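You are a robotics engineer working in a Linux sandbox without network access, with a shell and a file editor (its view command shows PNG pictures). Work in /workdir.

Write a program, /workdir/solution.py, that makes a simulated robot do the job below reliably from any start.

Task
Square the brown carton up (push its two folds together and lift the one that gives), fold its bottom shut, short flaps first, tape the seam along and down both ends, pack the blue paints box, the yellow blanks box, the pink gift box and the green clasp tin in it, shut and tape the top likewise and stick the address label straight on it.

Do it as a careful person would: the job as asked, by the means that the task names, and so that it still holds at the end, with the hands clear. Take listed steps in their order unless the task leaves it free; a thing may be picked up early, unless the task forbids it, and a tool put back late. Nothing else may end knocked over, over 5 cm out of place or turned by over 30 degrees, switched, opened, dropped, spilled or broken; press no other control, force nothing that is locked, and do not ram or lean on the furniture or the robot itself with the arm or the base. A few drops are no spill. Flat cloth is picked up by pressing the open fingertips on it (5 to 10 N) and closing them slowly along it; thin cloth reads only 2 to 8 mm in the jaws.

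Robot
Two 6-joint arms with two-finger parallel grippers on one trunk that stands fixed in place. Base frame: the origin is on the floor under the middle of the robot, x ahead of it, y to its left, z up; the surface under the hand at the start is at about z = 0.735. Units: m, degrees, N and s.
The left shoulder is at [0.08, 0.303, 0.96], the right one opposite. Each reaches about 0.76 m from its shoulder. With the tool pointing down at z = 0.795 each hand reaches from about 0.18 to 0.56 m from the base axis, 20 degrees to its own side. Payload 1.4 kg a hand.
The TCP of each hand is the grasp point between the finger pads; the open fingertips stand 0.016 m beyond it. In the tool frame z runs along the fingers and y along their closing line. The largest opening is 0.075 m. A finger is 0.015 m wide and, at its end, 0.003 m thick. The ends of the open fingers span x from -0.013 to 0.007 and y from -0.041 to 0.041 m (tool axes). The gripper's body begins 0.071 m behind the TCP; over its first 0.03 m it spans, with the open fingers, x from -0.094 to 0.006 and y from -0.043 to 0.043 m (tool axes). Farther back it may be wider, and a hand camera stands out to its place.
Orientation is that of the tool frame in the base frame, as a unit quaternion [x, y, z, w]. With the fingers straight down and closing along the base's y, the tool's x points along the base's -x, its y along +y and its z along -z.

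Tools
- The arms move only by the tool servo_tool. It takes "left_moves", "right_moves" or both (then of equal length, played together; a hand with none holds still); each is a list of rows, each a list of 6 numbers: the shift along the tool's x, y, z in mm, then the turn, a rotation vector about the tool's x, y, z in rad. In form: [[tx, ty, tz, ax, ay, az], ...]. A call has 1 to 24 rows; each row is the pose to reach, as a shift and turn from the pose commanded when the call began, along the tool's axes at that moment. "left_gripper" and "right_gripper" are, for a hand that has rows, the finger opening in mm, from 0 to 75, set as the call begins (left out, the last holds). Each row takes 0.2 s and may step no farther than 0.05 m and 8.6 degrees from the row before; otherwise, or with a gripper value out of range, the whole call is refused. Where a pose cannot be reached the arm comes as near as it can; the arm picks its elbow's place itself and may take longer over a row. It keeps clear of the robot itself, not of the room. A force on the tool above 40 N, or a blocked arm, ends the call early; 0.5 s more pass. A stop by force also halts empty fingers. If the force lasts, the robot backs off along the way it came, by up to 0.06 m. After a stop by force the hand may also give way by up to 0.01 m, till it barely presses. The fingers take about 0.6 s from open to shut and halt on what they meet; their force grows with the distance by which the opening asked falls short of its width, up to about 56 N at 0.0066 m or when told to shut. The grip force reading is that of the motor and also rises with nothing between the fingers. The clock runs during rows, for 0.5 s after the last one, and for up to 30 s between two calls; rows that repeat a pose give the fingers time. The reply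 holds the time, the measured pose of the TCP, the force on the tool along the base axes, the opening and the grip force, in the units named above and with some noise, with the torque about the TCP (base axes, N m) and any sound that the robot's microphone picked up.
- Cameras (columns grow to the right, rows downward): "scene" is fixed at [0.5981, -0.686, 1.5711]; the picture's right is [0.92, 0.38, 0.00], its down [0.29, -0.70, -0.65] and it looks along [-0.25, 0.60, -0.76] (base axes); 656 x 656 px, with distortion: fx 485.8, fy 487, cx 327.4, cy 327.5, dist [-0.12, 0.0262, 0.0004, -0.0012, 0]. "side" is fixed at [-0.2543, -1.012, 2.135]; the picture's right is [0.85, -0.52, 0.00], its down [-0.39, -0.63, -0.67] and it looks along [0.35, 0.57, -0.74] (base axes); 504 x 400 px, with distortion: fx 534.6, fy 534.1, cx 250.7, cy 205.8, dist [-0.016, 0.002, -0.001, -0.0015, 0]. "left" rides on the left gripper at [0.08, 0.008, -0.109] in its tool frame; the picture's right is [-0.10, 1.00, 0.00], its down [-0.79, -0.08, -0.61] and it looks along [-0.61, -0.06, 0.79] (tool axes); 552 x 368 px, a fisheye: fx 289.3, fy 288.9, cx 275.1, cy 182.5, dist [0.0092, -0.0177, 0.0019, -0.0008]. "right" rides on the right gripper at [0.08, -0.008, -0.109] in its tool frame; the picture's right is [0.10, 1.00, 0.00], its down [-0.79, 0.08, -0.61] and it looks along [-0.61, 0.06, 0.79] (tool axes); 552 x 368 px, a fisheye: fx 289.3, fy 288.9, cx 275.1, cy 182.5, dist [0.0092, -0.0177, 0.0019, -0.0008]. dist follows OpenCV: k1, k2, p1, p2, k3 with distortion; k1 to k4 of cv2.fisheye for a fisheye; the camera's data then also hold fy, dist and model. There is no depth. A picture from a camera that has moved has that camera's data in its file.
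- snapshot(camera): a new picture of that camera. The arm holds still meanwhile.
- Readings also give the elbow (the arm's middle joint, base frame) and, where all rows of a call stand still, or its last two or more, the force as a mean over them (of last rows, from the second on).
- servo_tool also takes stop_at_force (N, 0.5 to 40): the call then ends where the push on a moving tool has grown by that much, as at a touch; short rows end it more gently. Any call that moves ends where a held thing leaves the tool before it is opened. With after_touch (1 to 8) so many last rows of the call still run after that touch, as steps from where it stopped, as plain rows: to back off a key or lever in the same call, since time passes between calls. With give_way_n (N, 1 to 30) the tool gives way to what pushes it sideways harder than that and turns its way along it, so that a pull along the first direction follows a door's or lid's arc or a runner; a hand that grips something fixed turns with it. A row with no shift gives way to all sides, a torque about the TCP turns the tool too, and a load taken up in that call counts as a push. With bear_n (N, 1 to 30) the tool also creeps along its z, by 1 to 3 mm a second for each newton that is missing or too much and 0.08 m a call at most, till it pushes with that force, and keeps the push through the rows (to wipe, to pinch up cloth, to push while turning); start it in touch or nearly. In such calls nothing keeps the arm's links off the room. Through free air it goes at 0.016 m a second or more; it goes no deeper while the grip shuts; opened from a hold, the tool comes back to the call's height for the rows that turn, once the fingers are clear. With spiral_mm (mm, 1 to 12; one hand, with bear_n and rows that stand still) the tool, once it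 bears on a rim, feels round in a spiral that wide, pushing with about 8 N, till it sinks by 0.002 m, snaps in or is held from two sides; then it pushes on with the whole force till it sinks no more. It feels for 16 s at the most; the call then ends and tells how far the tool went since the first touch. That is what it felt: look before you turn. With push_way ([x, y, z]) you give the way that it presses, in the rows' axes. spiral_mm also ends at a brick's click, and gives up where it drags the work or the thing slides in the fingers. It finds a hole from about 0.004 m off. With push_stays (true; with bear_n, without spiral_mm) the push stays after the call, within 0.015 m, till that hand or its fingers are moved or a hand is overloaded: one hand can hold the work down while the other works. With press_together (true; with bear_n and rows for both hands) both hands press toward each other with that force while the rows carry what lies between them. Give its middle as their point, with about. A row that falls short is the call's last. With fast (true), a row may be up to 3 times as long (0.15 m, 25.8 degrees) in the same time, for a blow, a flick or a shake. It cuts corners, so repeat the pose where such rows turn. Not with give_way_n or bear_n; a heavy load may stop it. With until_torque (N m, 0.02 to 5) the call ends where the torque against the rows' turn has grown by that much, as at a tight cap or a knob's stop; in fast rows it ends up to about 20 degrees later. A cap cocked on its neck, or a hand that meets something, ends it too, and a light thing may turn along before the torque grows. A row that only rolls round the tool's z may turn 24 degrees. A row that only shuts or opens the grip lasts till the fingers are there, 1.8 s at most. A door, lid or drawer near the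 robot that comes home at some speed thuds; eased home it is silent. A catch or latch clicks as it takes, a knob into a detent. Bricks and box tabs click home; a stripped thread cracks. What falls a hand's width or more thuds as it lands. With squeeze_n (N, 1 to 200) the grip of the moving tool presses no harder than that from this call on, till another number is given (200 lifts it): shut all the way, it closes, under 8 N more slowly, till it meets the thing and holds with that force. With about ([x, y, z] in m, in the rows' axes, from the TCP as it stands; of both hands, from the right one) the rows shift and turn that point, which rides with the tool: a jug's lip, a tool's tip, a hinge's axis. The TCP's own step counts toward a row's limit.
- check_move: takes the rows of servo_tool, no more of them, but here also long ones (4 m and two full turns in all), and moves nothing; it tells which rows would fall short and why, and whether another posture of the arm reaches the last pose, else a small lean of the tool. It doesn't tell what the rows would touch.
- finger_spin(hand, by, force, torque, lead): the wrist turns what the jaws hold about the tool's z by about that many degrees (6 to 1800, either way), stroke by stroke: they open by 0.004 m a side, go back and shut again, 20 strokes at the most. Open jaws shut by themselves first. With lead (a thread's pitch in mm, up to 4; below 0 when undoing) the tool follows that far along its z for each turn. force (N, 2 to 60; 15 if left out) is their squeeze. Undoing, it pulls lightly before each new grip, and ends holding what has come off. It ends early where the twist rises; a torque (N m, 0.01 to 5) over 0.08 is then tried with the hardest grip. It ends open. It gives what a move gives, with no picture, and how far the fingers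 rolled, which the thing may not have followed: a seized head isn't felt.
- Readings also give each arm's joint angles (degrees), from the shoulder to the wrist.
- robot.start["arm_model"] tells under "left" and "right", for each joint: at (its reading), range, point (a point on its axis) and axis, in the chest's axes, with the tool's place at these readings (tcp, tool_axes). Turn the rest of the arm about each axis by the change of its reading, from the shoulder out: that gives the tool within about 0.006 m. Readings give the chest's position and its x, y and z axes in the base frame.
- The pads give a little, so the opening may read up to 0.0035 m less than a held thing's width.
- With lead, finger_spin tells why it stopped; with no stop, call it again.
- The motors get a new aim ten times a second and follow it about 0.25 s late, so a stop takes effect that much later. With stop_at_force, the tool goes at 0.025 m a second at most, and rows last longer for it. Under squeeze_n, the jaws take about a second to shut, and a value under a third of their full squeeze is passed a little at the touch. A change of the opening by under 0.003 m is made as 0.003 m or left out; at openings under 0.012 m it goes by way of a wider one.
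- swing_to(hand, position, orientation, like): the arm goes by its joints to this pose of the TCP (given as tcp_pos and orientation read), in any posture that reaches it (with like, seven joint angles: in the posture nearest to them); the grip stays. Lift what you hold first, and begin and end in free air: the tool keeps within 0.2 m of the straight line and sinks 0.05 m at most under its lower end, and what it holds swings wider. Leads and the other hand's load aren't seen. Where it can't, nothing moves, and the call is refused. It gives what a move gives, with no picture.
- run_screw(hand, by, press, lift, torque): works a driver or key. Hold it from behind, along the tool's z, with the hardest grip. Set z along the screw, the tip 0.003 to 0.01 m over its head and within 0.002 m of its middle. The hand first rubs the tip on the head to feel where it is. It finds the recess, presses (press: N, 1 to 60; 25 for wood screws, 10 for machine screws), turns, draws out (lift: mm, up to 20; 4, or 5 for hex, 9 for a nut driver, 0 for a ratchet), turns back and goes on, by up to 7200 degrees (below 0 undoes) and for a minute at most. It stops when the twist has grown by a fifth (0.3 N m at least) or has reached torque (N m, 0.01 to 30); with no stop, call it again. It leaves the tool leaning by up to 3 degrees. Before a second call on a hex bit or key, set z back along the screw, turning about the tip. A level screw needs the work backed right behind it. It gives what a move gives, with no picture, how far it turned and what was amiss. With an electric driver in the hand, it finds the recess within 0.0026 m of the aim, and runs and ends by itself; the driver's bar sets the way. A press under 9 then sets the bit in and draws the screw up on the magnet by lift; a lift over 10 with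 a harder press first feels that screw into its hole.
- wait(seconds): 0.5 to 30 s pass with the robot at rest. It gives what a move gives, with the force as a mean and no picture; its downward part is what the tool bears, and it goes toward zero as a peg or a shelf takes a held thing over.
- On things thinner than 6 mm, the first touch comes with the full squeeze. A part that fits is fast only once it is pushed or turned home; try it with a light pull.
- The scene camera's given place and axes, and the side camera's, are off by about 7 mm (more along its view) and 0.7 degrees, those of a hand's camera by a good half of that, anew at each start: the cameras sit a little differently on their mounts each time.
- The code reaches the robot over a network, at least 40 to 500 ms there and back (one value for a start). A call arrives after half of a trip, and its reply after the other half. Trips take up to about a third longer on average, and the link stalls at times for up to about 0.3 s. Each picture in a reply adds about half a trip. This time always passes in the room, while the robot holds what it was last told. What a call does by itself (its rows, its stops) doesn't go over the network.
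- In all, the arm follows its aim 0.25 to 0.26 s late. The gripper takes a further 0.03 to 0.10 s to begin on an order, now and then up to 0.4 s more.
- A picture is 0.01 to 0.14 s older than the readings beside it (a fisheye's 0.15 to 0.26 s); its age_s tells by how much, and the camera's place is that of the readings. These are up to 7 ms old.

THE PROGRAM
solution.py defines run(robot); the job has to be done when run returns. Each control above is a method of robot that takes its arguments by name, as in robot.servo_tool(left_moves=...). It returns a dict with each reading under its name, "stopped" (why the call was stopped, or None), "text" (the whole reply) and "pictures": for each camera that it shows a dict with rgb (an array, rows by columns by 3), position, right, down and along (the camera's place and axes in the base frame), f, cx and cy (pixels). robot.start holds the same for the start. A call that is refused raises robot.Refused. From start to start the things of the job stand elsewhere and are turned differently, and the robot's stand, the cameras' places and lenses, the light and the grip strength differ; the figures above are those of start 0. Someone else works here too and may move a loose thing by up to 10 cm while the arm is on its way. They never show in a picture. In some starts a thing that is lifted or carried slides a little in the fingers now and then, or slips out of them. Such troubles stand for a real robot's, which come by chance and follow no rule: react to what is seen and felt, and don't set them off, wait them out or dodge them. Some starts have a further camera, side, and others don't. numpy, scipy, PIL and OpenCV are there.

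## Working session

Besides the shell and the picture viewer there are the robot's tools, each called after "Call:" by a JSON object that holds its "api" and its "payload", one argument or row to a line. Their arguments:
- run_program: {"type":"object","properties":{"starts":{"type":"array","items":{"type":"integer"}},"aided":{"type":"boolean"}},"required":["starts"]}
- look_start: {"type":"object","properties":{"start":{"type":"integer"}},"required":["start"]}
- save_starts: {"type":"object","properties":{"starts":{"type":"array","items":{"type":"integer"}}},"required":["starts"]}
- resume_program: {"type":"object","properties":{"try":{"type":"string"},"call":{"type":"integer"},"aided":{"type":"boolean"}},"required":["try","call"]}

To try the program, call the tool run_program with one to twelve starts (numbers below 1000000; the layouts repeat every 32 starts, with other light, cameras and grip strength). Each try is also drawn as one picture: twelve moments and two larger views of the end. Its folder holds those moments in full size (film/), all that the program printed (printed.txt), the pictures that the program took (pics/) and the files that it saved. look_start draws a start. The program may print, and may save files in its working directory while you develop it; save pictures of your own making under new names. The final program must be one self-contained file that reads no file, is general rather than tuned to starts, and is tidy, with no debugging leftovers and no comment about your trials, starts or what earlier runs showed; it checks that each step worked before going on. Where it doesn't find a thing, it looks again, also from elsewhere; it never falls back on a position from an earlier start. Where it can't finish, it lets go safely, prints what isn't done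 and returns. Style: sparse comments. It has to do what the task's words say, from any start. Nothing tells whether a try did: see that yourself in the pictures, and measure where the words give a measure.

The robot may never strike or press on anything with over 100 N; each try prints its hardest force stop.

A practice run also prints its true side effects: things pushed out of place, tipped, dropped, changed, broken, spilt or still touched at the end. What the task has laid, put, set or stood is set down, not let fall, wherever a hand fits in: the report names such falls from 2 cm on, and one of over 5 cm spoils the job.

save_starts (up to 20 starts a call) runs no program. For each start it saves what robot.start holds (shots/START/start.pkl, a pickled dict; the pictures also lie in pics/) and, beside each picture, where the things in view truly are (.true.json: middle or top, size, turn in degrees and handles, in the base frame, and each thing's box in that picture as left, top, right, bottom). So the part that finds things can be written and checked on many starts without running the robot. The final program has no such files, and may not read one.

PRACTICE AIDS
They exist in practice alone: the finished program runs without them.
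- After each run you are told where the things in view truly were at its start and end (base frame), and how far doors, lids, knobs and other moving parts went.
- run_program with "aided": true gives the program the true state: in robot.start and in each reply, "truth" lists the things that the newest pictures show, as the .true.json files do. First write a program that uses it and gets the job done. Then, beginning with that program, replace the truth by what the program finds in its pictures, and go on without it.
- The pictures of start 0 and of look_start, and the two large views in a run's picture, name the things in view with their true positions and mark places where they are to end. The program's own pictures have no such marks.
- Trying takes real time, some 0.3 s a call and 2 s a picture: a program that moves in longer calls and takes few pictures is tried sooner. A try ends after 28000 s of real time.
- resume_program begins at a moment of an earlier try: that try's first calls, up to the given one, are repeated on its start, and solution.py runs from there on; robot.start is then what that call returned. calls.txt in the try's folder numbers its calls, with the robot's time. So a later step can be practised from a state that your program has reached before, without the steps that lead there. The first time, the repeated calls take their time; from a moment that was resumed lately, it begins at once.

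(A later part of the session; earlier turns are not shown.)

```bash
cd /workdir; cat dev/rig.py
```

```text
from kin import *
from scipy.spatial.distance import cdist

TABLE = 0.735
DRAG, DRAG_PER_LOAD = vec(0.4, 0.34, 0.05, 0.8, 0.85, 0.8), vec(0.05, 0.15, 0.22, 0.33, 0.4, 0.3)
SAG, SAG_PER_LOAD = vec(0, 0.06, 0.1, -0.06, 0.09, 0), vec(0, -0.03, -0.06, 0.05, -0.46, 0)
STIFF = np.radians(vec(80, 80, 80, 10, 10, 10))
ERROR_MEAN = np.r_[np.zeros(6), 0.25, 0.15, 0.1, 0.5, 0.5, 1.0, np.zeros(2), np.zeros(5), np.zeros(6)]
ERROR_SPREAD = np.r_[1.0, 1.5, 1.5, 3, 2, 4, 0.15, 0.12, 0.1, 0.35, 0.3, 0.6, 0.8, 0.5, 7, 6, 3, 0.5, 1.0, 4, 4, 4, 0.35, 0.35, 0.35]
MM_DEG = np.r_[[1e-3] * 3, [np.pi / 180] * 3]
FREE_LOW = np.maximum(LOW + 6, (-100, -50, 35, -90, -90, -120))
TIP = vec(-0.003, 0, 0.016)


def tip(p, R, point=TIP):
    """The tool pose that has this point of the hand at p."""
    return frame(vec(*p) - R @ vec(*point), R)


class Failure(Exception):
    pass


def hand_balls(width):
    """The hand as spheres (x, y, z, radius) in the tool frame."""
    balls = [(x, y * (width / 2 + 0.0015 + 0.0125 * t), 0.014 - 0.087 * t, 0.002 + 0.0125 * t)
             for t in (0, 0.15, 0.33, 0.55, 0.8) for y in (-1, 1)
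             for x in np.linspace(0.005 - 0.012 * t, -0.011 - 0.068 * t, 2 + int(3 * t))]
    balls += [(x, y, -0.088, 0.019) for x in (-0.077, -0.044, -0.011) for y in (-0.033, 0, 0.033)]
    balls += [(-0.044, 0, z, 0.038) for z in (-0.13, -0.165, -0.2)]
    return np.array(balls + [(0.085, 0, -0.115, 0.022), (0.045, 0, -0.125, 0.015), (0.015, 0, -0.13, 0.015)])


def placed(T, balls):
    return np.c_[at(T, balls[:, :3]), balls[:, 3]]


def ball_gap(a, b):
    return (cdist(a[:, :3], b[:, :3]) - a[:, 3:] - b[:, 3]).min()


def box_gaps(points, frames, halves):
    d = np.abs((points - frames[:, None, :3, 3]) @ frames[:, :3, :3]) - halves[:, None]
    return (np.linalg.norm(np.maximum(d, 0), axis=2) + np.minimum(d.max(2), 0)).min(0)


def stacked(boxes):
    return [np.array(part) for part in zip(*boxes)]


class Space(dict):
    """What the arms keep clear of: for each name, boxes as (frame, half sizes)."""

    def ruler(self, without=()):
        boxes = [(frame((0, 0, 0.75)), (0.12, 0.42, 0.21)), (frame((0, 0, 1.2)), (0.05, 0.06, 0.4))]
        frames, halves = stacked(boxes + [box for name, group in self.items() if name not in without for box in group])
        return lambda balls: (np.minimum(box_gaps(balls[:, :3], frames, halves), balls[:, 2] - TABLE) - balls[:, 3]).min()


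class Arm:
    """An arm's commanded pose and a model of where its hand truly is.

    error holds joint offsets, backlash, wrist droop, the base's misplacement and the camera's.
    """

    weight, heavy, cargo = 0.0, np.zeros(3), np.zeros((0, 4))

    def __init__(self, name, side, reading):
        self.name, self.side = name, side
        self.error = ERROR_MEAN.copy()
        self.way = np.zeros(6)
        self.push, self.contact = np.zeros(3), vec(0, 0, 0.016)
        self.note(reading)
        self.sent = self.read
        self.aim = self.link(self.motor, self.way)

    def note(self, r):
        self.read = frame(r[self.name + '_tcp_pos'], Rot.from_quat(r[self.name + '_orientation']).as_matrix())
        self.motor = joints_of(self.side, r[self.name + '_joint angles'])
        self.width = r[self.name + '_grip_width']
        self.force = vec(*r[self.name + '_ft_force'])

    def droop(self, q, e):
        _, P, A = forward(self.side, q)
        heavy = at(forward(self.side, q)[0], (-0.044, 0, -0.11))
        load = np.cross(heavy - P[3:5], (0, 0, -1))
        return np.r_[0, 0, 0, e[12:14] * np.tanh((load * A[3:5]).sum(1) / 0.02), 0]

    def stand(self, e):
        B = frame((0.06, 0.3 * self.side, 0.96))
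        return B @ twist(np.r_[e[14:19], 0] * MM_DEG) @ inv(B)

    def link(self, motor, way, e=None):
        e = self.error if e is None else e
        return motor + e[:6] - e[6:12] * way + self.droop(motor, e)

    def hand(self, motor, way, e=None):
        e = self.error if e is None else e
        return self.stand(e) @ forward(self.side, self.link(motor, way, e))[0]

    @property
    def pose(self):
        return self.hand(self.motor, self.way)

    @property
    def goal(self):
        return self.stand(self.error) @ forward(self.side, self.aim)[0]

    def angles(self, T):
        return inverse(self.side, inv(self.stand(self.error)) @ T)[0]

    def room(self, T):
        q, room = inverse(self.side, inv(self.stand(self.error)) @ T)
        q = q - self.error[:6]
        return min(room + 3, (q - LOW).min() - 1.5, (HIGH - q).min() - 1.5, inverse(self.side, forward(self.side, q)[0])[1] + 3)

    def within(self, T, margin=3):
        """The pose, leaned about the fingertips as little as it takes to be in reach."""
        end = at(T, TIP)
        across = rz(heading(end - (0.06, 0.3 * self.side, 0))) @ vec(0, -1, 0)
        for lean in [0] + [k * s for k in range(3, 64, 3) for s in (1, -1)]:
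            S = tip(end, turn(across, lean) @ T[:3, :3])
            if self.room(S) >= margin:
                return S
        return T

    def shape(self, width=None):
        """A function that gives the arm from its elbow on, with what it carries, as spheres for given link angles."""
        hand, stand = np.vstack([hand_balls(self.width if width is None else width), self.cargo]), self.stand(self.error)
        share = np.linspace(0, 1, 6)[:, None]

        def balls(q):
            T, P, _ = forward(self.side, q)
            bend = P[2] - 0.06 * (rz(q[0]) @ ry(q[1] + q[2]))[:, 0]
            links = np.vstack([P[2], bend + (P[3] - bend) * share, (P[3] + P[4]) / 2])
            return placed(stand, np.vstack([placed(T, hand), np.c_[links, np.full(8, 0.036)]]))
        return balls

    def lever(self, q, point=None):
        return jacobian(self.side, q, at(forward(self.side, q)[0], self.contact if point is None else point))[:3]

    def burden(self, q):
        """By how many degrees friction holds each joint back, and by how many its load does."""
        T, P, A = forward(self.side, q)
        middles = [(P[1] + P[2]) / 2, (P[2] + P[3]) / 2, (P[3] + P[4]) / 2, at(T, (-0.044, 0, -0.1))]
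        own = sum(np.cross(p - P, (0, 0, -w)) * (np.arange(6) <= last)[:, None]
                  for p, w, last in zip(middles, (12.8, 9.8, 3.9, 7.8), (1, 2, 3, 5)))
        own = (own * A).sum(1)
        carried = -self.lever(q, self.heavy)[2] * self.weight
        total = own + carried - self.push @ self.lever(q)
        return DRAG + DRAG_PER_LOAD * np.abs(total), SAG + SAG_PER_LOAD * own - carried / STIFF

    @property
    def pressing(self):
        """The force that the hand puts on what it touches, reckoned from how far the joints are held back."""
        drag, sag = self.burden(self.motor)
        torque = (inverse(self.side, self.sent)[0] - self.motor - sag - drag * self.way) * STIFF
        weight = 1 / (drag * STIFF + 0.15)
        return np.linalg.lstsq(self.lever(self.motor).T * weight[:, None], torque * weight, rcond=None)[0]

    def order(self, q, push=None, extra=0):
        """The pose to command so that the links come to q against friction and backlash, and push with that force."""
        self.push = self.push if push is None else push
        self.way = np.clip(self.way + (q - self.aim) / 0.25, -1, 1)
        self.aim = q
        e = self.error
        drag, sag = self.burden(q)
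        motor = q - e[:6] - self.droop(q - e[:6], e) + (e[6:12] + drag) * self.way + sag + extra
        motor += self.lever(q).T @ self.push / STIFF
        return forward(self.side, np.clip(motor, LOW - 1, HIGH + 1))[0]


def strides(knots, pace, n=None):
    """Joint angles at even steps along these knots, each of which is passed."""
    lengths = np.array([np.max(np.abs(b - a) / vec(0.7, 0.7, 0.8, 1, 1, 1.1)) for a, b in zip(knots, knots[1:])]) + 1e-6
    counts = np.ceil(lengths / pace).astype(int)
    while counts.sum() < (n or 0):
        counts[np.argmax(lengths / counts)] += 1
    return [a + (b - a) * (k + 1) / m for a, b, m in zip(knots, knots[1:], counts) for k in range(m)]


class Rig:
    def __init__(self, robot):
        self.robot, self.space = robot, Space()
        self.L, self.R = Arm('left', 1, robot.start), Arm('right', -1, robot.start)
        self.arms = (self.L, self.R)

    def call(self, name, **args):
        r = getattr(self.robot, name)(**args)
        if 'left_tcp_pos' in r:
            for arm in self.arms:
                arm.note(r)
        return r

    def send(self, orders, **options):
        """Play commanded poses, given for each arm in lists of equal length."""
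        rows = {arm: [] for arm in orders}
        for i in range(len(next(iter(orders.values())))):
            last = {arm: rows[arm][-1] if rows[arm] else arm.sent for arm in orders}
            n = 1 + int(max(np.max(np.divide(apart(last[arm], orders[arm][i]), (0.047, 8.2))) for arm in orders))
            for arm in orders:
                rows[arm] += [blend(last[arm], orders[arm][i], (k + 1) / n) for k in range(n)]
        total = len(next(iter(rows.values())))
        size = int(np.ceil(total / np.ceil(total / 24)))
        for first in range(0, total, size):
            args = dict(options)
            for arm in rows:
                part = rows[arm][first:first + size]
                steps = [inv(arm.sent) @ T for T in part]
                args[arm.name + '_moves'] = [np.r_[S[:3, 3] * 1000, rotvec(S[:3, :3])].tolist() for S in steps]
                arm.sent = part[-1]
            r = self.call('servo_tool', **args)
            if r['stopped'] or 'out of reach' in r['text']:
                for arm in self.arms if r['stopped'] else rows:
                    self.lost(arm, r)
                return False
        return True

    def lost(self, arm, r):
        arm.way = np.zeros(6)
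        arm.sent, arm.aim = arm.read, arm.link(arm.motor, arm.way)

    def move(self, paths, step=0.03, swing=6.0, push=None, rows=1, **options):
        """Take the hands through true poses along straight lines, in step with each other."""
        paths = {arm: np.reshape(path, (-1, 4, 4)) for arm, path in paths.items()}
        dense = {arm: [arm.goal] for arm in paths}
        for i in range(max(map(len, paths.values()))):
            ends = {arm: (dense[arm][-1], path[min(i, len(path) - 1)]) for arm, path in paths.items()}
            n = max(rows, 1 + int(max(np.max(np.divide(apart(*ends[arm]), (step, swing))) for arm in paths) - 1e-6))
            for arm in paths:
                dense[arm] += [blend(*ends[arm], (k + 1) / n) for k in range(n)]
        for arm in paths:
            if min(arm.room(T) for T in dense[arm][1:]) < min(-2.5, arm.room(dense[arm][0]) - 0.5):
                raise Failure(f'the {arm.name} hand cannot reach there')
        orders = {}
        for arm in paths:
            forces = np.linspace(arm.push, (push or {}).get(arm, arm.push), len(dense[arm]))
            orders[arm] = [arm.order(arm.angles(T), F) for T, F in zip(dense[arm][1:], forces[1:])]
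        return self.send(orders, **options)

    def route(self, arm, end, balls, other):
        """Link angles from where the arm is to end that keep clear of things and of the other arm's spheres."""
        ruler, chance = self.space.ruler(), np.random.default_rng(0)
        ends = [balls(arm.aim), balls(end)]
        gaps = [min(ruler(b), ball_gap(b, other)) for b in ends]

        def clear(q):
            b = balls(q)
            away = [np.linalg.norm(b[0, :3] - e[0, :3]) for e in ends]
            need = min(0.028, *(g + 0.15 * d - 0.002 for g, d in zip(gaps, away)))
            return ruler(b) > need and ball_gap(b, other) > need

        def free(a, b):
            return clear(b) and all(map(clear, chance.permutation(strides([a, b], 2.5))))

        def nearest(tree, q):
            return min(tree, key=lambda branch: np.abs(branch[-1] - q).sum())

        trees, knots = ([[arm.aim]], [[end]]), [arm.aim, end] if free(arm.aim, end) else None
        for k in range(2500):
            if knots:
                break
            spread = min(15 + k / 10, 45) * vec(0.7, 0.8, 1, 1, 0.8, 0.8)
            q = arm.aim + (end - arm.aim) * chance.uniform(-0.1, 1.1) + spread * (chance.normal(size=6) - (0, 0.6, 0.4, 0, 0, 0))
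            q = np.clip(q, FREE_LOW, HIGH - 6)
            branch = nearest(trees[k % 2], q)
            q = branch[-1] + (q - branch[-1]) * min(1, chance.uniform(5, 30) / np.abs(q - branch[-1]).max())
            if free(branch[-1], q):
                trees[k % 2].append(branch + [q])
                across = nearest(trees[1 - k % 2], q)
                if free(q, across[-1]):
                    knots = (branch + [q] + across[::-1])[::1 - 2 * (k % 2)]
        for _ in range(40 if knots and len(knots) > 2 else 0):
            i, j = np.sort(chance.choice(len(knots) - 1, 2, replace=False))
            a, b = (knots[n] + (knots[n + 1] - knots[n]) * np.clip(chance.uniform(-0.5, 1.5), 0, 1) for n in (i, j))
            if free(a, b):
                knots = knots[:i + 1] + [a, b] + knots[j + 1:]
                knots = [q for q, last in zip(knots, [None] + knots) if last is None or np.abs(q - last).max() > 1e-6]
            if len(knots) == 2:
                break
        return knots

    def travel(self, goals, pace=7.0, **options):
        """Take the hands to true poses by their joints, round what is in the way."""
        ends = {arm: arm.angles(goals[arm]) if arm in goals else arm.aim for arm in self.arms}
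        shapes = {arm: arm.shape(max(arm.width, options.get(arm.name + '_gripper', 0) / 1000)) for arm in self.arms}
        if min(arm.room(T) for arm, T in goals.items()) < -2.5:
            raise Failure('a place is out of reach')
        for first, second in (self.arms, self.arms[::-1]):
            knots = {arm: self.route(arm, ends[arm], shapes[arm], shapes[other](q))
                     for arm, other, q in ((first, second, second.aim), (second, first, ends[first])) if arm in goals}
            if all(knots.values()):
                break
        else:
            raise Failure('there is no free way for the hands')
        n = max(len(strides(k, pace)) for k in knots.values())
        ways = {arm: strides(k, pace, n) for arm, k in knots.items()}
        if len(ways) == 1 or all(ball_gap(*map(lambda arm, q: shapes[arm](q), ways, qs)) > 0.03 for qs in zip(*ways.values())):
            return self.send({arm: [arm.order(q) for q in way] for arm, way in ways.items()}, **options)
        return all(self.send({arm: [arm.order(q) for q in strides(k, pace)]},
                             **{a: b for a, b in options.items() if arm.name in a or 'gripper' not in a})
                   for arm, k in knots.items())

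    def settle(self, *arms, tolerance=0.003):
        """Let free hands come to rest, and nudge them once if they stand off their goals."""
        self.send({arm: [arm.sent] for arm in arms})
        orders = {}
        for arm in arms:
            if apart(arm.pose, arm.goal)[0] > tolerance:
                miss = np.clip(arm.aim - arm.link(arm.motor, arm.way), -1.5, 1.5)
                miss *= np.abs(miss) > vec(0.2, 0.2, 0.25, 0.4, 0.5, 1)
                extra = np.where(miss * arm.way > 0, miss, 0)
                arm.way = np.where(miss == 0, arm.way, np.sign(miss))
                orders[arm] = [arm.order(arm.aim, extra=extra)] * 2
        if orders:
            self.send(orders)

    def grip(self, arm, mm, squeeze=200, rows=1):
        self.send({arm: [arm.sent] * rows}, **{arm.name + '_gripper': mm, 'squeeze_n': squeeze})
        return arm.width
```

```bash
cd /workdir; cat dev/see.py dev/things.py
```

```text
from rig import *

# Hue, its tolerance and the saturations at which a tint begins to count and counts fully, against the table's grey.
TINTS = {'card': (58, 13, 0.18, 0.31), 'tape': (62, 12, 0.48, 0.66), 'roll': (58, 16, 0.07, 0.2), 'red': (11, 13, 0.12, 0.3), 'pink': (-14, 13, 0.08, 0.2),
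         'yellow': (81, 9, 0.2, 0.4), 'green': (140, 15, 0.23, 0.36), 'blue': (212, 25, 0.06, 0.14)}


def ramp(x, low, high):
    return np.clip((x - low) / (high - low), 0, 1)


def units(v):
    return v / (np.linalg.norm(v, axis=-1, keepdims=True) + 1e-12)


def grid(xs, ys, z=0.0):
    return np.stack(np.broadcast_arrays(np.asarray(xs)[:, None], np.asarray(ys)[None], z), -1).astype(float)


def sample(image, uv):
    places = np.asarray(uv, np.float32).reshape(-1, 2)
    padded = np.resize(places, (len(places) // 1000 + 1, 1000, 2))
    values = cv2.remap(image, padded, None, cv2.INTER_LINEAR, borderMode=cv2.BORDER_REPLICATE)
    return values.reshape(-1, *image.shape[2:])[:len(places)].reshape(uv.shape[:-1] + image.shape[2:])


def behind(eye, P, balls):
    """Which of the points these spheres hide from the eye."""
    centres, hidden = balls[:, :3] - eye, [np.zeros(0, bool)]
    for first in range(0, len(P), 4000):
        rays = P[first:first + 4000] - eye
        along = units(rays) @ centres.T
        reached = np.clip(along, 0, np.linalg.norm(rays, axis=1, keepdims=True))
        hidden.append(((centres ** 2).sum(1) + reached * (reached - 2 * along) < balls[:, 3] ** 2).any(1))
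    return np.concatenate(hidden)


class Picture(View):
    """A view with its colours told against the table's, and the spheres of the robot that may hide things in it."""

    def __init__(self, data, T, blind, cast=None):
        super().__init__(data)
        self.T, self.blind, self.maps = T, blind, {}
        smooth = cv2.GaussianBlur(self.rgb.astype(np.float32), (0, 0), 0.7) + 4
        chroma, grey = -np.diff(np.log(smooth), axis=2), smooth.mean(2)
        table = grid(np.linspace(0.3, 0.75, 40), np.linspace(-0.55, 0.5, 80), TABLE).reshape(-1, 3)
        uv = self.pixel(table[self.shows(table)])
        tints, greys = sample(chroma, uv), sample(grey, uv)
        self.cast = vec(0.03, 0.03) if cast is None else cast
        for radius in (0.16, 0.08, 0.05, 0.035, 0.035) if cast is None else (0.035,):
            plain = (np.abs(tints - self.cast).max(1) < radius) & (greys > 70)
            if cast is None and plain.any():
                self.cast = np.median(tints[plain], 0)
        self.grey = grey / (np.median(greys[plain]) if plain.sum() > 20 else 160)
        self.chroma = chroma - self.cast.astype(np.float32)
        self.colour = np.dstack([grey, -2 * np.diff(smooth, axis=2)])

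    def tint(self, name):
        if name not in self.maps:
            a, b = self.chroma[..., 0], self.chroma[..., 1]
            strength = np.hypot(a, b)
            if name in TINTS:
                hue, off, low, high = TINTS[name]
                match = ramp(np.abs(wrap(np.degrees(np.arctan2(b, a)) - hue)), off + 4, off - 4) * ramp(strength, low, high)
                match *= ramp(self.grey, 0.15, 0.3)
            else:
                low, high = {'white': (0.7, 1.35), 'dark': (0.7, 0.5), 'table': (0.4, 0.6)}[name]
                match = ramp(self.grey, low, high) * ramp(strength, *{'table': (0.1, 0.05)}.get(name, (0.35, 0.2)))
            self.maps[name] = match.astype(np.float32)
        return self.maps[name]

    def shows(self, P):
        eye, uv = self.T[:3, 3], self.pixel(P)
        framed = (units(P - eye) @ self.T[:3, 2] > 0.3) & (uv > 3).all(1) & (uv < (self.w - 4, self.h - 4)).all(1)
        return framed & ~behind(eye, P, self.blind)


def polygon(corners, size=16):
    return np.array(list(corners) + [corners[-1]] * (size - len(corners)), float)


def prism(tint, rim, low, high):
    rim = np.asarray(rim, float)
    sides = [[(*a, low), (*b, low), (*b, high), (*a, high)] for a, b in zip(rim, np.roll(rim, -1, 0))]
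    return [(tint, face) for face in sides + [[(*p, z) for p in rim] for z in (low, high)]]


def oblong(x0, x1, y0, y1):
    return [(x0, y0), (x1, y0), (x1, y1), (x0, y1)]


def circle(x, y, r):
    return [(x + 1.013 * r * np.cos(a), y + 1.013 * r * np.sin(a)) for a in np.arange(16) * np.pi / 8]


def planar(x, z=TABLE):
    return frame((x[0], x[1], z), rz(x[2]))


class Shape:
    """Convex faces with their tints; corners(x) places them by parameters that begin with x, y and yaw."""

    def __init__(self, faces, corners=None):
        size = max(len(face) for _, face in faces)
        self.tints = np.array([tint for tint, _ in faces])
        self.faces = np.array([polygon(face, size) for _, face in faces])
        self.corners = corners or (lambda x: at(planar(x), self.faces))

    def posed(self, pose):
        return Shape(list(zip(self.tints, self.faces)), lambda x: at(pose(x), self.faces))


class Outline:
    """Points on those edges of a shape that a picture should show."""

    def __init__(self, pic, shape, x, gap=4):
        self.pic, faces, eye = pic, shape.corners(x), pic.T[:3, 3]
        edges = np.roll(faces, -1, 1) - faces
        middles, normals = faces.mean(1), units(np.cross(edges[:, 0], edges[:, 1]))
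        inward = np.cross(normals[:, None], edges)
        pitch = np.linalg.norm(middles.mean(0) - eye) / pic.f[0]
        lengths = np.linalg.norm(edges, axis=2)
        counts = np.ceil(lengths / max(gap * pitch, lengths.sum() / 900)).astype(int).ravel()
        index = np.repeat(np.arange(counts.size), counts)
        share = ((np.arange(len(index)) - (np.cumsum(counts) - counts)[index] + 0.5) / counts[index])[:, None]
        f, k = np.divmod(index, faces.shape[1])
        P = faces[f, k] + share * edges[f, k]
        out = units(np.cross(edges[f, k], P - eye))
        out *= np.sign((out * (P - middles[f])).sum(1, keepdims=True)) * np.linalg.norm(P - eye, axis=1, keepdims=True) / pic.f[0]

        def first(Q):
            depth = ((middles - eye) * normals).sum(1) / ((Q - eye) @ normals.T + 1e-12)
            hits = eye + depth.T[..., None] * (Q - eye)
            within = (hits @ inward.transpose(0, 2, 1) - (faces * inward).sum(2)[:, None] > -1e-12).all(2).T
            depth = np.where(within & (depth > 0), depth, np.inf)
            return np.where(depth.min(1) < np.inf, depth.argmin(1), -1), depth.min(1)

        (inner, _), (outer, depth) = first(P - 1.5 * out), first(P + 1.5 * out)
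        alike = (outer >= 0) & (shape.tints[outer] == shape.tints[f])
        bent = np.abs((normals[outer] * normals[f]).sum(1)) < 0.8
        keep = (inner == f) & (depth > 0.985) & (~alike | bent) & pic.shows(P) & pic.shows(P + 3 * out)
        self.f, self.k, self.share, self.alike = f[keep], k[keep], share[keep], alike[keep]
        self.tints, self.P = shape.tints[self.f], P[keep]
        self.uv = pic.pixel(self.P)
        along = pic.pixel(self.P + 1e-3 * units(edges[f, k][keep])) - self.uv
        self.normal = units(along[:, ::-1] * (1, -1))
        self.normal *= np.sign(((pic.pixel(self.P + out[keep]) - self.uv) * self.normal).sum(1, keepdims=True))

    def pixels(self, faces):
        a, b = faces[self.f, self.k], faces[self.f, (self.k + 1) % faces.shape[1]]
        return self.pic.pixel(a + self.share * (b - a))

    def evidence(self, uv):
        found = np.zeros(uv.shape[:-1], np.float32)
        for tint in set(self.tints):
            found[self.tints == tint] = sample(self.pic.tint(tint), uv[self.tints == tint])
        return found

    def measure(self, reach):
        """How many pixels outside each point the picture's edge lies, and whether one was found."""
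        steps = np.arange(-reach - 2.5, reach + 2.6, 0.5)
        line = self.uv[:, None] + self.normal[:, None] * steps[:, None]
        colour, tint = sample(self.pic.colour, line), self.evidence(line)
        before, after = colour[:, 2:-8] + colour[:, 4:-6], colour[:, 6:-4] + colour[:, 8:-2]
        step = np.linalg.norm(before - after, axis=2)
        contrast = step / np.maximum(before[..., 0], after[..., 0]).clip(120)
        gate = tint[:, :-10] * np.where(self.alike[:, None], tint[:, 10:], 1 - 0.75 * tint[:, 10:])
        peak = (step > np.roll(step, 1, 1)) & (step >= np.roll(step, -1, 1))
        peak[:, [0, -1]] = False
        steps = steps[5:-5]
        score = peak * gate * np.minimum(contrast, 0.25) * (1 - 0.4 * (steps / reach) ** 2)
        i, best = np.arange(len(line)), score.argmax(1).clip(1, len(steps) - 2)
        a, b, c = (step[i, best + d] for d in (-1, 0, 1))
        offset = steps[best] + np.clip(0.25 * (a - c) / np.minimum(a - 2 * b + c, -1e-6), -0.25, 0.25)
        return offset, (score[i, best] > 0.045) & (~self.alike | (reach < 4))


def seek(pics, shape, x, shift, turns):
    """The best of all shifts and these turns of a shape, by its tint inside its outline and the lack of it outside."""
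    moves = grid(*[np.linspace(-shift, shift, 1 + 2 * min(9, int(shift / 0.004 + 1)))] * 2).reshape(-1, 3)
    best = (-np.inf, x)
    for yaw in turns:
        trial, score = np.r_[x[:2], x[2] + yaw, x[3:]], np.zeros(len(moves))
        for pic in pics:
            edge = Outline(pic, shape, trial)
            if len(edge.P):
                spacing = max(1.0, shift / 18 * pic.f[0] / np.linalg.norm(edge.P.mean(0) - pic.T[:3, 3]))
                uv = pic.pixel(edge.P[:, None] + moves)
                for d in (1.3 * spacing, 3 * spacing + 1):
                    across = d * edge.normal[:, None]
                    score += (edge.evidence(uv - across) - edge.evidence(uv + across))[~edge.alike].sum(0)
        best = max(best, (score.max(), np.r_[trial[:2] + moves[score.argmax(), :2], trial[2:]]), key=lambda b: b[0])
    return best[1]


class Fit:
    """A shape's parameters drawn onto the edges in pictures; support is the share of its outline that they bear out."""

    def __init__(self, pics, shape, x, spread, reaches=(6, 4, 3, 2.5), prior=None):
        x, spread = np.array(x, float), np.array(spread, float)
        prior, free = x.copy() if prior is None else prior, np.nonzero(spread)[0]
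        for reach in reaches:
            nudged = [shape.corners(x + 1e-3 * spread[i] * (np.arange(len(x)) == i)) for i in free]
            parts = []
            for pic in pics:
                edge = Outline(pic, shape, x)
                slopes = np.array([((edge.pixels(c) - edge.uv) * edge.normal).sum(1) * 1e3 for c in nudged]).T
                parts.append((slopes, *edge.measure(reach), ~edge.alike))
            slopes, offset, found, rim = (np.concatenate(p) for p in zip(*parts))
            step, lag = np.zeros(len(free)), (prior - x)[free] / spread[free]
            for scale in np.geomspace(reach, max(0.6, reach / 5), 8):
                weight = 0.5 * found / (1 + ((offset - slopes @ step) / scale) ** 2)
                self.sureness = slopes.T * weight @ slopes
                step = np.linalg.solve(self.sureness + np.eye(len(free)), slopes.T * weight @ offset + lag)
            x[free] += step * spread[free]
        self.x, self.sureness = x, self.sureness / np.outer(spread[free], spread[free])
        self.count = int((found & rim & (np.abs(offset - slopes @ step) < 1.5)).sum())
        self.support = self.count / max(rim.sum(), 12)
from see import *

HALF_LONG, HALF_SHORT, HALF_HIGH, FLAP, CARD = 0.11, 0.075, 0.052, 0.076, 0.0035
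GOODS = {'blue': (0.095, 0.045, 0.038), 'yellow': (0.085, 0.05, 0.034), 'pink': (0.07, 0.05, 0.028), 'green': (0.047, 0.047, 0.034)}
LABEL_HIGH = 0.075


def flat_faces():
    """The carton lying flat: the fold that gives at -y, the bottom flaps at -x."""
    def face(x0, x1, y0, y1):
        return 'card', [(x, y, np.interp(y, (0.035, 0.185), (0.0128, 0.007))) for x, y in oblong(x0, x1, y0, y1)]

    faces = [face(-0.051, 0.051, -0.185, 0.035), face(-0.047, 0.047, 0.035, 0.185)]
    for s in (-1, 1):
        faces += [face(s * 0.051, s * 0.127, -0.182, 0.032), face(s * 0.047, s * 0.123, 0.038, 0.182)]
    return faces


def goods_faces(tint):
    long, wide, high = GOODS[tint]
    return prism(tint, circle(0, 0, long / 2) if long == wide else oblong(-long / 2, long / 2, -wide / 2, wide / 2), 0, high)


SHAPES = {tint: Shape(goods_faces(tint)) for tint in GOODS}
SHAPES['flat'] = Shape(flat_faces())
SHAPES['gun'] = Shape(prism('red', oblong(-0.189, -0.06, -0.0374, -0.0174), 0.016, 0.043) + prism('roll', circle(0, 0, 0.0535), 0.006, 0.054)
                      + [('red', [(*p, 0.0545) for p in circle(0, 0, 0.036)])])
SHAPES['label'] = Shape([('white', [(*p, LABEL_HIGH) for p in oblong(-0.057, 0.057, -0.038, 0.038)])]
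                        + prism('dark', oblong(-0.024, 0.084, -0.059, 0.059), 0, 0.0726))

# The room that each thing takes, as boxes (middle, half sizes) in its own frame.
BULK = {tint: [((0, 0, size[2] / 2), np.divide(size, 2))] for tint, size in GOODS.items()}
BULK['flat'] = [((0, 0, 0.006), (0.127, 0.185, 0.007))]
BULK['gun'] = [((-0.124, -0.027, 0.023), (0.066, 0.012, 0.022)), ((0, 0, 0.029), (0.05, 0.05, 0.029)),
               ((0.078, -0.025, 0.029), (0.04, 0.046, 0.029))]
BULK['label'] = [((0.03, 0, 0.038), (0.056, 0.06, 0.038)), ((0, 0, 0.07), (0.057, 0.038, 0.007))]


def bulk_of(name, x):
    return [(planar(x) @ frame(middle), half) for middle, half in BULK[name]]
```

```bash
cd /workdir; cat dev/eyes.py dev/harness.py dev/vt.py tools/dry.py tools/log.sh tools/mont.py; cat solution.py
```

```text
from things import *
import itertools
from scipy.optimize import least_squares
from harness import say  #dbg

CAMERA_SPREAD = vec(7, 7, 12, 0.7, 0.7, 0.7)
TRUNK = np.array([(x, y, 0.92, 0.075) for x in (-0.04, 0.05) for y in np.linspace(-0.36, 0.36, 13)]
                 + [(0, 0, z, 0.05) for z in np.arange(1, 1.7, 0.05)])
# For each thing: the tint, height and size of the patch to look for, and by how many degrees it can be turned unnoticed.
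SIGNS = {tint: (tint, size[2] / 2, 0.018, 0 if size[0] == size[1] else 180) for tint, size in GOODS.items()}
SIGNS.update(flat=('card', 0.01, 0.08, 360), gun=('red', 0.054, 0.025, 360), label=('white', LABEL_HIGH, 0.025, 360))
WORDS = {'flat': 'carton', 'gun': 'tape gun', 'label': 'address label', 'blue': 'blue paints box', 'yellow': 'yellow blanks box',
         'pink': 'pink gift box', 'green': 'green clasp tin'}


def loose(x):
    return frame((x[0], x[1], TABLE + x[3]), rz(x[2]) @ rx(x[4]) @ ry(x[5]))


def loose_numbers(T):
    yaw, a, b = Rot.from_matrix(T[:3, :3]).as_euler('ZXY', degrees=True)
    return vec(T[0, 3], T[1, 3], yaw, T[2, 3] - TABLE, a, b)


def from_above(pics, tint, points):
    """The mean match of a tint at each of these points, and whether any picture shows it."""
    flat = points.reshape(-1, 3)
    shown = np.array([pic.shows(flat) for pic in pics])
    match = sum(sample(pic.tint(tint), pic.pixel(flat)) * s for pic, s in zip(pics, shown)) / shown.sum(0).clip(1)
    return match.reshape(points.shape[:2]), shown.any(0).reshape(points.shape[:2])


class Eyes(Rig):
    """The rig with its cameras, and where they last saw each thing as x, y and yaw."""

    def __init__(self, robot):
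        super().__init__(robot)
        pictures = robot.start['pictures']
        self.fixed = {name: View(pictures[name]) for name in ('scene', 'side') if name in pictures}
        self.askew = {name: np.zeros(6) for name in self.fixed}
        self.mounts = {arm: inv(arm.read) @ View(pictures[arm.name]).T for arm in self.arms}
        self.casts, self.seen = {}, {}
        self.near, self.right, self.left = 0.2, -0.7, 0.7

    def bulk(self, arm, q):
        joints = forward(arm.side, q)[1]
        return np.vstack([arm.shape()(q), np.c_[np.linspace(joints[0], joints[2], 8), np.full(8, 0.04)]]) + (0, 0, 0, 0.012)

    def look(self, name):
        data = self.call('snapshot', camera=name)['pictures'][name]
        own = next((arm for arm in self.arms if arm.name == name), None)
        blind = [self.bulk(arm, arm.link(arm.motor, arm.way)) for arm in self.arms if arm is not own] + [TRUNK]
        if own:
            blind.append(placed(own.pose, np.vstack([hand_balls(own.width)[:30], own.cargo])) + (0, 0, 0, 0.002))
            T = own.pose @ self.mounts[own] @ twist(own.error[19:] * MM_DEG)
        else:
            T = self.fixed[name].T @ twist(self.askew[name] * MM_DEG)
        pic = Picture(data, T, np.vstack(blind), self.casts.get(name))
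        self.casts[name] = pic.cast
        self.robot.saw(name, pic)  #dbg
        return pic

    def overview(self):
        return [self.look(name) for name in self.fixed]

    def stand_aside(self, points, arms):
        """Draw these arms back to where they hide least of the points from the fixed cameras."""
        goals = {}
        for arm in arms:
            def cost(q):
                balls = self.bulk(arm, q)
                hidden = sum(w * behind(v.T[:3, 3], points, balls).mean() for w, v in zip((1, 0.3), self.fixed.values()))
                return hidden + 3e-4 * abs(q[0] - arm.aim[0]) + 10 * (self.space.ruler()(balls[:-8]) < 0.01)

            q = min((vec(arm.side * h, -8, 103, 72, 0, 0) for h in (-30, 0, 30, 60, 90, 110)), key=cost)
            goals[arm] = arm.stand(arm.error) @ forward(arm.side, q)[0]
        self.travel(goals)

    def find(self, name, pics):
        """Search all the table for a thing."""
        tint, high, size, period = SIGNS[name]
        points = grid(np.arange(self.near, self.near + 0.6, 0.01), np.arange(self.right, self.left, 0.01), TABLE + high)

        def blurred(tint, by):
            return cv2.GaussianBlur(from_above(pics, tint, points)[0], (0, 0), by * size / 0.01)

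        score = blurred(tint, 1) * blurred('dark', 2) if name == 'label' else blurred(tint, 1) - blurred(tint, 2)
        peaks = np.nonzero((score == cv2.dilate(score, np.ones((7, 7)))) & (score > 0.3 * score.max()) & (score > 0.01))
        fits = []
        for p in points[peaks][np.argsort(-score[peaks])[:3]]:
            for first in (0, 180)[:1 + (period > 180)]:
                x = seek(pics, SHAPES[name], vec(p[0], p[1], first), 0.025 + size / 2, range(-90, 90, 12) if period else (0,))
                fits += [self.refit(name, pics, x + (0, 0, flip), 0.012) for flip in (0, 180)[:1 + (name == 'flat')]]
        return max(fits, key=lambda fit: fit.count * fit.support, default=None)

    def refit(self, name, pics, x, shift):
        turns = SIGNS[name][3] > 0
        x = seek(pics, SHAPES[name], x, shift, (-8, -4, 0, 4, 8) if turns else (0,))
        return Fit(pics, SHAPES[name], x, (0.02, 0.02, 10 * turns))

    def viewpoints(self, arm, target, count):
        """Poses as unlike each other as may be from which a hand's camera sees the target."""
        chance, ruler, balls, poses = np.random.default_rng(1), self.space.ruler(), arm.shape(), []
        for _ in range(1500):
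            R = rz(chance.uniform(-130, 130)) @ ry(chance.uniform(-60, 15)) @ rx(chance.uniform(-35, 35)) @ DOWN
            eye = target - R @ unit((-0.4, 0, 0.92)) * chance.uniform(0.24, 0.34)
            T = frame(eye - R @ self.mounts[arm][:3, 3], R)
            if eye[2] - target[2] > 0.19 and arm.room(T) > 8 and ruler(balls(arm.angles(T))) > 0.02:
                poses.append(T)
        angles = np.array([arm.angles(T) for T in poses]) * (1, 1, 1, 1, 1, 0.5)
        chosen = [int(np.argmin(np.abs(angles - angles.mean(0)).sum(1)))] if poses else []
        while 0 < len(chosen) < min(count, len(poses)):
            chosen.append(int(cdist(angles, angles[chosen]).min(1).argmax()))
        return [poses[i] for i in chosen]

    def sighting(self, name, arm=None):
        """Where a camera makes the flat carton appear, with the whitening for that."""
        pic, shape = self.look(name), SHAPES['flat'].posed(loose)
        x = seek([pic], shape, np.r_[self.seen['flat'], 0, 0, 0], 0.06, range(-9, 10, 3))
        fit = Fit([pic], shape, x, (0.03, 0.03, 5, 0.02, 4, 4), (14, 9, 6, 4, 3, 2.5) if arm else (6, 4, 3, 2.5))
        say('  sighting', name, fit.x, round(fit.support, 2), fit.count)  #dbg
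        if fit.support < 0.55 or fit.count < 50:
            return []
        floor = vec(1e-3, 1e-3, 0.25, 1e-3, 0.3, 0.3) * (1 if arm else 0.5)
        white = np.linalg.inv(np.linalg.cholesky(np.linalg.inv(fit.sureness + 1e-6 * np.eye(6)) + np.diag(floor ** 2)))
        return [(name, pic.T, (arm.motor, arm.way) if arm else None, fit.x, white)]

    def adjust(self, sightings):
        """Settle the errors of arms and cameras so that all sightings agree on the flat carton."""
        arms = {arm.name: arm for arm in self.arms}
        names = list(arms) + list(self.fixed)
        means = [ERROR_MEAN] * 2 + [np.zeros(6)] * len(self.fixed)
        spreads = np.concatenate([ERROR_SPREAD] * 2 + [CAMERA_SPREAD] * len(self.fixed))

        def errors(z):
            return dict(zip(names, np.split(np.concatenate(means) + z[3:] * spreads, np.cumsum([len(m) for m in means])[:-1])))

        def misses(z):
            e, carton, out = errors(z), planar(z[:3]), [z[3:]]
            for name, assumed, joints, x, white in sightings:
                if joints:
                    T = arms[name].hand(*joints, e[name]) @ self.mounts[arms[name]] @ twist(e[name][19:] * MM_DEG)
                else:
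                    T = self.fixed[name].T @ twist(e[name] * MM_DEG)
                d = loose_numbers(assumed @ inv(T) @ carton) - x
                d = white @ np.r_[d[:2], wrap(d[2]), d[3:]]
                out.append(d / (1 + d @ d / 30) ** 0.25)
            return np.concatenate(out)

        z = least_squares(misses, np.r_[self.seen['flat'], np.zeros(len(spreads))], x_scale='jac', max_nfev=12).x
        say('  adjusted', z[:3], 'misses', np.linalg.norm(misses(z)[len(spreads):].reshape(-1, 6), axis=1).round(1), 'prior', (z[3:] ** 2).sum().round())  #dbg
        self.seen['flat'], self.space['flat'] = z[:3], bulk_of('flat', z[:3])
        for name, e in errors(z).items():
            if name in arms:
                arms[name].error = e
                arms[name].aim = arms[name].link(arms[name].motor, arms[name].way)
            else:
                self.askew[name] = e

    def measure_table(self, pics):
        """Find the table's edges, and fence off the wall at its left end."""
        xs, ys = np.arange(0.1, 0.95, 0.005), np.arange(-0.8, 0.8, 0.005)
        points = grid(xs, ys, TABLE)
        table, shown = from_above(pics, 'table', points)

        def extent(values, axis):
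            bare = (table.sum(axis) > 0.3 * shown.sum(axis)) & (shown.sum(axis) > 12)
            return values[cv2.morphologyEx(bare.astype(np.uint8), cv2.MORPH_OPEN, np.ones((5, 1))).ravel() > 0][[0, -1]]

        self.near, (self.right, self.left) = extent(xs, 1)[0], extent(ys, 0)
        self.space['wall'] = [(frame((0.5, self.left + 0.1, 1)), (1, 0.1, 1))]

    def fence_board(self, pic):
        """Fence off the board at the back of the table, whose foot lies just before its lowest row of drawings."""
        points = grid(np.arange(self.near + 0.3, 0.95, 0.005), np.arange(-0.4, 0.4, 0.005), TABLE)
        prints = points[from_above([pic], 'card', points)[0] > 0.3]
        known, rays = stacked([box for name, x in self.seen.items() for box in bulk_of(name, x)]), pic.T[:3, 3] - prints
        for high in (0, 0.03, 0.06):
            free = box_gaps(prints + rays * high / rays[:, 2:], *known) > 0.018
            prints, rays = prints[free], rays[free]
        prints = prints[(cdist(prints, prints) < 0.012).sum(1) > 9]
        board, half = frame((self.near + 0.42, 0, TABLE)), 0.4
        if len(prints) > 60:
            first = prints[np.argsort(prints[:, 0])[:len(prints) // 2]].mean(0)
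            R = max((rz(a) for a in range(-16, 17, 2)), key=lambda R: ((prints - first) @ R)[:, 0].min())
            depth, across, _ = (prints @ R).T
            row = across[depth < depth.min() + 0.04]
            board, half = frame(R @ (depth.min() - 0.025, (row.min() + row.max()) / 2, TABLE), R), max(0.23, 0.42 - np.ptp(row) / 2 - 0.03)
        self.space['board'] = [(board @ frame(R=ry(15)) @ frame((0.1, 0, 0.15)), (0.1, half, 0.17))]

    def note_down(self, name, fit, least=0.6):
        """Keep what was seen of a thing if enough of its outline bears it out."""
        if fit is None or fit.support < least or fit.count < 25:
            say('  not', name, fit and (fit.x, round(fit.support, 2), fit.count))  #dbg
            return False
        self.seen[name], self.space[name] = fit.x, bulk_of(name, fit.x)
        self.robot.judge(name, fit)  #dbg
        return True

    def peer(self, arm, target):
        """A picture from the hand's camera, taken from as nearly above the target as the arm can get."""
        ruler, balls, best = self.space.ruler(), arm.shape(), (-np.inf, None)
        facing = heading(target - (0.06, 0.3 * arm.side, 0))
        for yaw, pitch, off, far in itertools.product((0, -30, 30), (-15, 0, 15, 30), (15, 28, 42), (0.27, 0.34)):
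            R = down(facing + yaw, pitch)
            T = frame(target - R @ (ry(-off)[:, 2] * far + self.mounts[arm][:3, 3]), R)
            if arm.room(T) > 5 and ruler(balls(arm.angles(T))) > 0.03:
                best = max(best, (-abs(pitch + off) - abs(yaw) / 4 - 100 * far + min(off, 28), T), key=lambda b: b[0])
        if best[1] is None:
            return None
        self.travel({arm: best[1]})
        self.settle(arm, tolerance=1)
        return self.look(arm.name)

    def search(self, name, pics=None):
        """Find a thing with the fixed cameras, else with the hands' from one place after another."""
        fit = self.find(name, pics or self.overview())
        if self.note_down(name, fit, 0.72 if name in GOODS else 0.55):
            return
        hints = [fit.x[:2]] if fit and fit.count > 5 else []
        hints += [self.seen[name][:2]] if name in self.seen else []
        for x, y in hints + [(self.near + x, y) for y in (0.35, 0.1, -0.15, -0.4) for x in (0.1, 0.3)]:
            arm = self.L if y > 0 else self.R
            if not any(len(a.cargo) for a in self.arms):
                self.stand_aside(vec(x, y, TABLE)[None], [a for a in self.arms if a is not arm])
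            pic = None if len(arm.cargo) else self.peer(arm, vec(x, y, TABLE))
            if pic and self.note_down(name, self.find(name, [pic])):
                return
        raise Failure(f'the {WORDS[name]} cannot be found')

    def get_bearings(self):
        self.space['unknown'] = [(frame((0.6, 0, TABLE)), (0.42, 1, 0.095)), (frame((0.75, 0, 1)), (0.13, 0.4, 0.1)),
                                 (frame((0.5, 0.6, 1)), (1, 0.1, 1))]
        table = grid(np.linspace(0.25, 0.7, 10), np.linspace(-0.5, 0.5, 21), TABLE).reshape(-1, 3)
        self.stand_aside(table, self.arms)
        self.search('flat', [self.look('scene')])
        sightings = [s for name in self.fixed for s in self.sighting(name)]
        for arm in self.arms:
            for T in self.viewpoints(arm, vec(*self.seen['flat'][:2], TABLE), 9):
                self.travel({arm: T})
                self.settle(arm, tolerance=1)
                sightings += self.sighting(arm.name, arm)
            self.stand_aside(table, [arm])
        if min(sum(s[0] == arm.name for s in sightings) for arm in self.arms) < 3:
            raise Failure('the hands do not see the carton')
        self.sightings = sightings  #dbg
        self.adjust(sightings)
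        pics = self.overview()
        self.measure_table(pics)
        for name in ('label', 'gun', *GOODS):
            self.search(name, pics)
        self.fence_board(pics[0])
        del self.space['unknown']
import pickle, os, sys, time, traceback
import numpy as np
np.set_printoptions(precision=3,suppress=True,linewidth=200)
_log=None
def say(*a):
    global _log
    if _log is None: _log=open('log.txt','w')
    print(*a,file=_log,flush=True)
class Spy:
    """Counts calls, logs replies and keeps the newest truth."""
    def __init__(s,robot,n=0):
        s._r=robot; s.start=robot.start; s.Refused=robot.Refused; s.n=n; s.truth={}; s.log=[]; s._take(robot.start)
    def _take(s,r):
        for t in r.get('truth') or []: s.truth[t['name']]=dict(t,n=s.n)
    def __getattr__(s,name):
        if name.startswith('__'): raise AttributeError(name)
        f=getattr(s._r,name)
        def g(**k):
            r=f(**k); s.n+=1; s._take(r); s.last=r
            extra=[l for l in r['text'].split('\n') if not l.startswith(('clock','left_','right_','chest','left joints','right joints','stops so far','stopped in row'))]
            if name!='snapshot' and (extra or r.get('stopped')): say('  [%d]'%s.n,name,r.get('stopped'),extra)
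            return r
        return g
    def saw(s,c,pic):
        import cv2
        os.makedirs('snaps',exist_ok=True); p=s.last['pictures'][c]
        pickle.dump(({k:v for k,v in p.items() if k!='rgb'},pic.T,pic.blind.astype(np.float32),pic.cast,s.last.get('truth')),open(f'snaps/{s.n:04d}_{c}.pkl','wb')); cv2.imwrite(f'snaps/{s.n:04d}_{c}.png',p['rgb'][:,:,::-1])
    def judge(s,name,fit):
        import vt
        x=vt.true_x(s.truth,name); d=None if x is None else np.r_[(fit.x-x)[:2]*1000,vt.wrap((fit.x-x)[2],vt.SIGNS[name][3] or 1e-9)].round(1)
        say(s.n,'saw',name,fit.x,'%.2f/%d'%(fit.support,fit.count),'err',d)
    def __getstate__(s): return {}
    def __setstate__(s,d): pass
    def carton(s):
        o=[]
        for k,t in s.truth.items():
            if 'carton' in k and t['n']>=s.n-2:
                k=k.replace('brown carton','').strip()
                if 'now' in t: abs(t['now'])>2.5 and o.append(''.join(w[0] for w in k.split())+('k' if k.startswith('back') else '')+'=%g'%t['now'])
                elif not k: o.append('C%s y%g t%g'%(t['centre'],t['yaw'],t['tilt']))
                else: pass
        return ' '.join(sorted(o))
def keep(g,tag=''):
    os.makedirs('ck',exist_ok=True); pickle.dump(g,open(f'ck/{g.robot.n}.pkl','wb')); say(f'== checkpoint {g.robot.n} {tag}')
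def again(robot,run,n):
    g=pickle.load(open(f'/workdir/runs/{run}/ck/{n}.pkl','rb')); g.robot=Spy(robot,n)
    import rig
    if not hasattr(g,'space'): g.space=rig.Space()
    if type(robot).__name__=='Dry': robot.adopt(g,run,n)
    return g
def guarded(f):
    def run(robot):
        t=time.time(); trace()
        try: f(robot)
        except Exception: say(traceback.format_exc()); print('EXC',traceback.format_exc()[-600 if type(robot).__name__=='Dry' else -90:])
        say('real time',round(time.time()-t))
    return run

def trace():
    import rig
    plain=rig.Rig.send; f=open('trace.txt','w')
    def send(g,orders,**k):
        n=g.robot.n; aims={a:a.aim.copy() for a in orders}; ok=plain(g,orders,**k)
        who=[x.name for x in traceback.extract_stack()[-6:-1] if x.name not in('run','<module>','<genexpr>','<lambda>')]
        for a in orders: print(n+1,g.robot.n,'/'.join(who[-3:]),a.name[0],len(orders[a]),'ok' if ok else 'STOP','q',aims[a].round(0),'dq',(a.link(a.motor,a.way)-aims[a]).round(1),'push',a.push.round(1),'P',a.pressing.round(1),'F',a.force,'w',a.width,file=f,flush=True)
        return ok
    rig.Rig.send=send
"""offline vision helpers"""
from eyes import *
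from dbg import start,truth,canvas,dots,mont,text,line
import pickle,time
np.set_printoptions(precision=3,suppress=True,linewidth=200)
def blind(st,own=None,cal=None):
    out=[]
    for n,s in (('left',1),('right',-1)):
        a=Arm(n,s,st)
        if n==own: out.append(placed(a.read,hand_balls(a.width)[:30])+(0,0,0,.002)); continue
        P=forward(s,a.aim)[1]
        out+= [a.shape()(a.aim)+(0,0,0,.018),np.c_[np.linspace(P[0],P[2],8),np.full(8,.05)]]
    out.append(np.c_[grid((-.04,.05),np.linspace(-.36,.36,13),.92).reshape(-1,3),np.full(26,.075)]); out.append(np.array([(0,0,z,.05) for z in np.arange(1,1.7,.05)]))
    return np.vstack(out)
def pic(st,c): return Picture(st['pictures'][c],View(st['pictures'][c]).T,blind(st,c))
def show(p,shape,x,im=None,s=2,col=None):
    im=canvas(p,s) if im is None else im
    e=Outline(p,shape,x)
    if len(e.P):
        off,ok=e.measure(2.5)
        dots(im,e.uv[ok],col or (0,255,0),s); dots(im,e.uv[~ok],(0,0,255),s)
    return im
def crop(im,p,P,r,s=2):
    u,v=(p.pixel(np.array(P,float))*s).astype(int); r=int(r*s)
    return cv2.getRectSubPix(im,(2*r,2*r),(float(u),float(v)))
NAMES={'blue':'blue paints box','yellow':'yellow blanks box','pink':'pink gift box','green':'green clasp tin','gun':'red tape gun','label':'address label'}
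def true_x(T,k):
    if k=='flat':
        t=T.get('brown carton back wall')
        if not t: return None
        a=vec(*t['axis']); c=vec(*t['centre'])+.075*np.cross(a,(0,0,1)); return vec(c[0],c[1],heading(-a))
    t=T.get(NAMES[k])
    if t and k=='gun': return vec(*(vec(*t['centre'])+rz(t['yaw'])@vec(.037,.0094,0))[:2],t['yaw'])
    return None if not t else vec(*t['centre'][:2],t['yaw']+90*(k=='label'))
def true_pic(st,c,T):
    p=pic(st,c); faces=[]
    for k in ('blue','yellow','pink','green','flat','label'):
        x=true_x(T,k)
        if x is not None:
            S=SHAPES[k]; n=1 if k=='label' else 99
            faces+=list(zip(S.tints[:n],S.corners(x)[:n]))
    S=Shape(faces); M=frame((.45,.1,TABLE))
    D=lambda x:M@frame((x[0],x[1],x[3]),rz(x[2])@rx(x[4])@ry(x[5]))@inv(M)
    S=S.posed(D); x=seek([p],S,np.zeros(6),.04,(-1.5,0,1.5)); f=Fit([p],S,x,(.03,.03,2,.015,1,1),(8,6,4,3,2.5,2.5))
    p.T=inv(D(f.x))@p.T; p.fit=f
    return p
"""kinematic dry run of solution.py with a frozen picture: only tells about exceptions"""
import sys,os,glob,shutil,pickle; sys.path.insert(0,'/workdir/dev'); sys.path.insert(0,'/workdir')
from rig import *
os.makedirs('/tmp/dry',exist_ok=True); os.chdir('/tmp/dry')
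class Dry:
    Refused=RuntimeError
    def __init__(s,n): s.start=pickle.load(open(f'/workdir/shots/{n}/start.pkl','rb')); s.rows=0; s.r={k:v for k,v in s.start.items() if k!='pictures'}; s.r.update(stopped=None,text='')
    def servo_tool(s,**k):
        for n,side in (('left',1),('right',-1)):
            if n+'_moves' in k:
                m=vec(*k[n+'_moves'][-1]); T=frame(s.r[n+'_tcp_pos'],Rot.from_quat(s.r[n+'_orientation']).as_matrix())@twist(np.r_[m[:3]/1000,m[3:]]); q=inverse(side,T)[0]
                s.r.update({n+'_tcp_pos':T[:3,3],n+'_orientation':Rot.from_matrix(T[:3,:3]).as_quat(),n+'_joint angles':[-side*q[0],q[1],0,q[2],q[3],90+side*q[4],-side*q[5]]})
        return dict(s.r)
    def wait(s,**k): return dict(s.r)
    def snapshot(s,camera): return dict(s.r,pictures={camera:s.start['pictures'][camera]})
import solution; d=Dry(int(sys.argv[1])); solution.run(d)
#!/bin/bash
tools/last.sh "$@" | sed -E 's/ dq \[[^]]*\] F \[[^]]*\]//; s/ (rw|bwk)=[-0-9.]*//g; s/np.float64//g; s/ (bbfk|fbf|lbf|rbf|lw)=(9[0-9]|89)[0-9.]*//g'
import sys, cv2, numpy as np
def montage(files, out, cols=4, scale=1.0, crop=None, labels=None):
    ims=[]
    for i,f in enumerate(files):
        im=cv2.imread(f) if isinstance(f,str) else f
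        if im is None: continue
        if crop: im=im[crop[1]:crop[3],crop[0]:crop[2]]
        im=cv2.resize(im,None,fx=scale,fy=scale,interpolation=cv2.INTER_CUBIC if scale>1 else cv2.INTER_AREA)
        lab = labels[i] if labels else (f[-28:] if isinstance(f,str) else str(i))
        cv2.putText(im,lab,(3,12),cv2.FONT_HERSHEY_SIMPLEX,0.4,(0,255,255),1)
        ims.append(im)
    h=max(i.shape[0] for i in ims); w=max(i.shape[1] for i in ims)
    rows=(len(ims)+cols-1)//cols
    M=np.zeros((rows*h,cols*w,3),np.uint8)
    for k,im in enumerate(ims):
        r,c=divmod(k,cols); M[r*h:r*h+im.shape[0],c*w:c*w+im.shape[1]]=im
    cv2.imwrite(out,M)
if __name__=='__main__':
    import argparse
    a=argparse.ArgumentParser(); a.add_argument('out'); a.add_argument('files',nargs='+'); a.add_argument('-c',type=int,default=4); a.add_argument('-s',type=float,default=1.0); a.add_argument('-r',type=int,nargs=4,default=None)
    x=a.parse_args(); montage(x.files,x.out,x.c,x.s,x.r)
import sys; sys.path.insert(0,'/workdir/dev')
from eyes import *; from harness import *
@guarded
def run(robot):
    g=Eyes(Spy(robot)); g.get_bearings(); keep(g)
    say('near',g.near,g.right,g.left,g.space['board'][0][0][:3,3])
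    for a in g.arms: say(a.name,a.error.round(1))
    say(g.askew)
    x=g.seen['flat']
    for a in g.arms:
        for t in ((0,.08),(.03,-.05)):
            p=g.peer(a,at(planar(x),(t[0],t[1]*a.side,0))); f=g.refit('flat',[p],x,.02); say('test',a.name,((f.x-x)*(1000,1000,1)).round(1))
        g.stand_aside(vec(*x[:2],TABLE)[None],[a])
```

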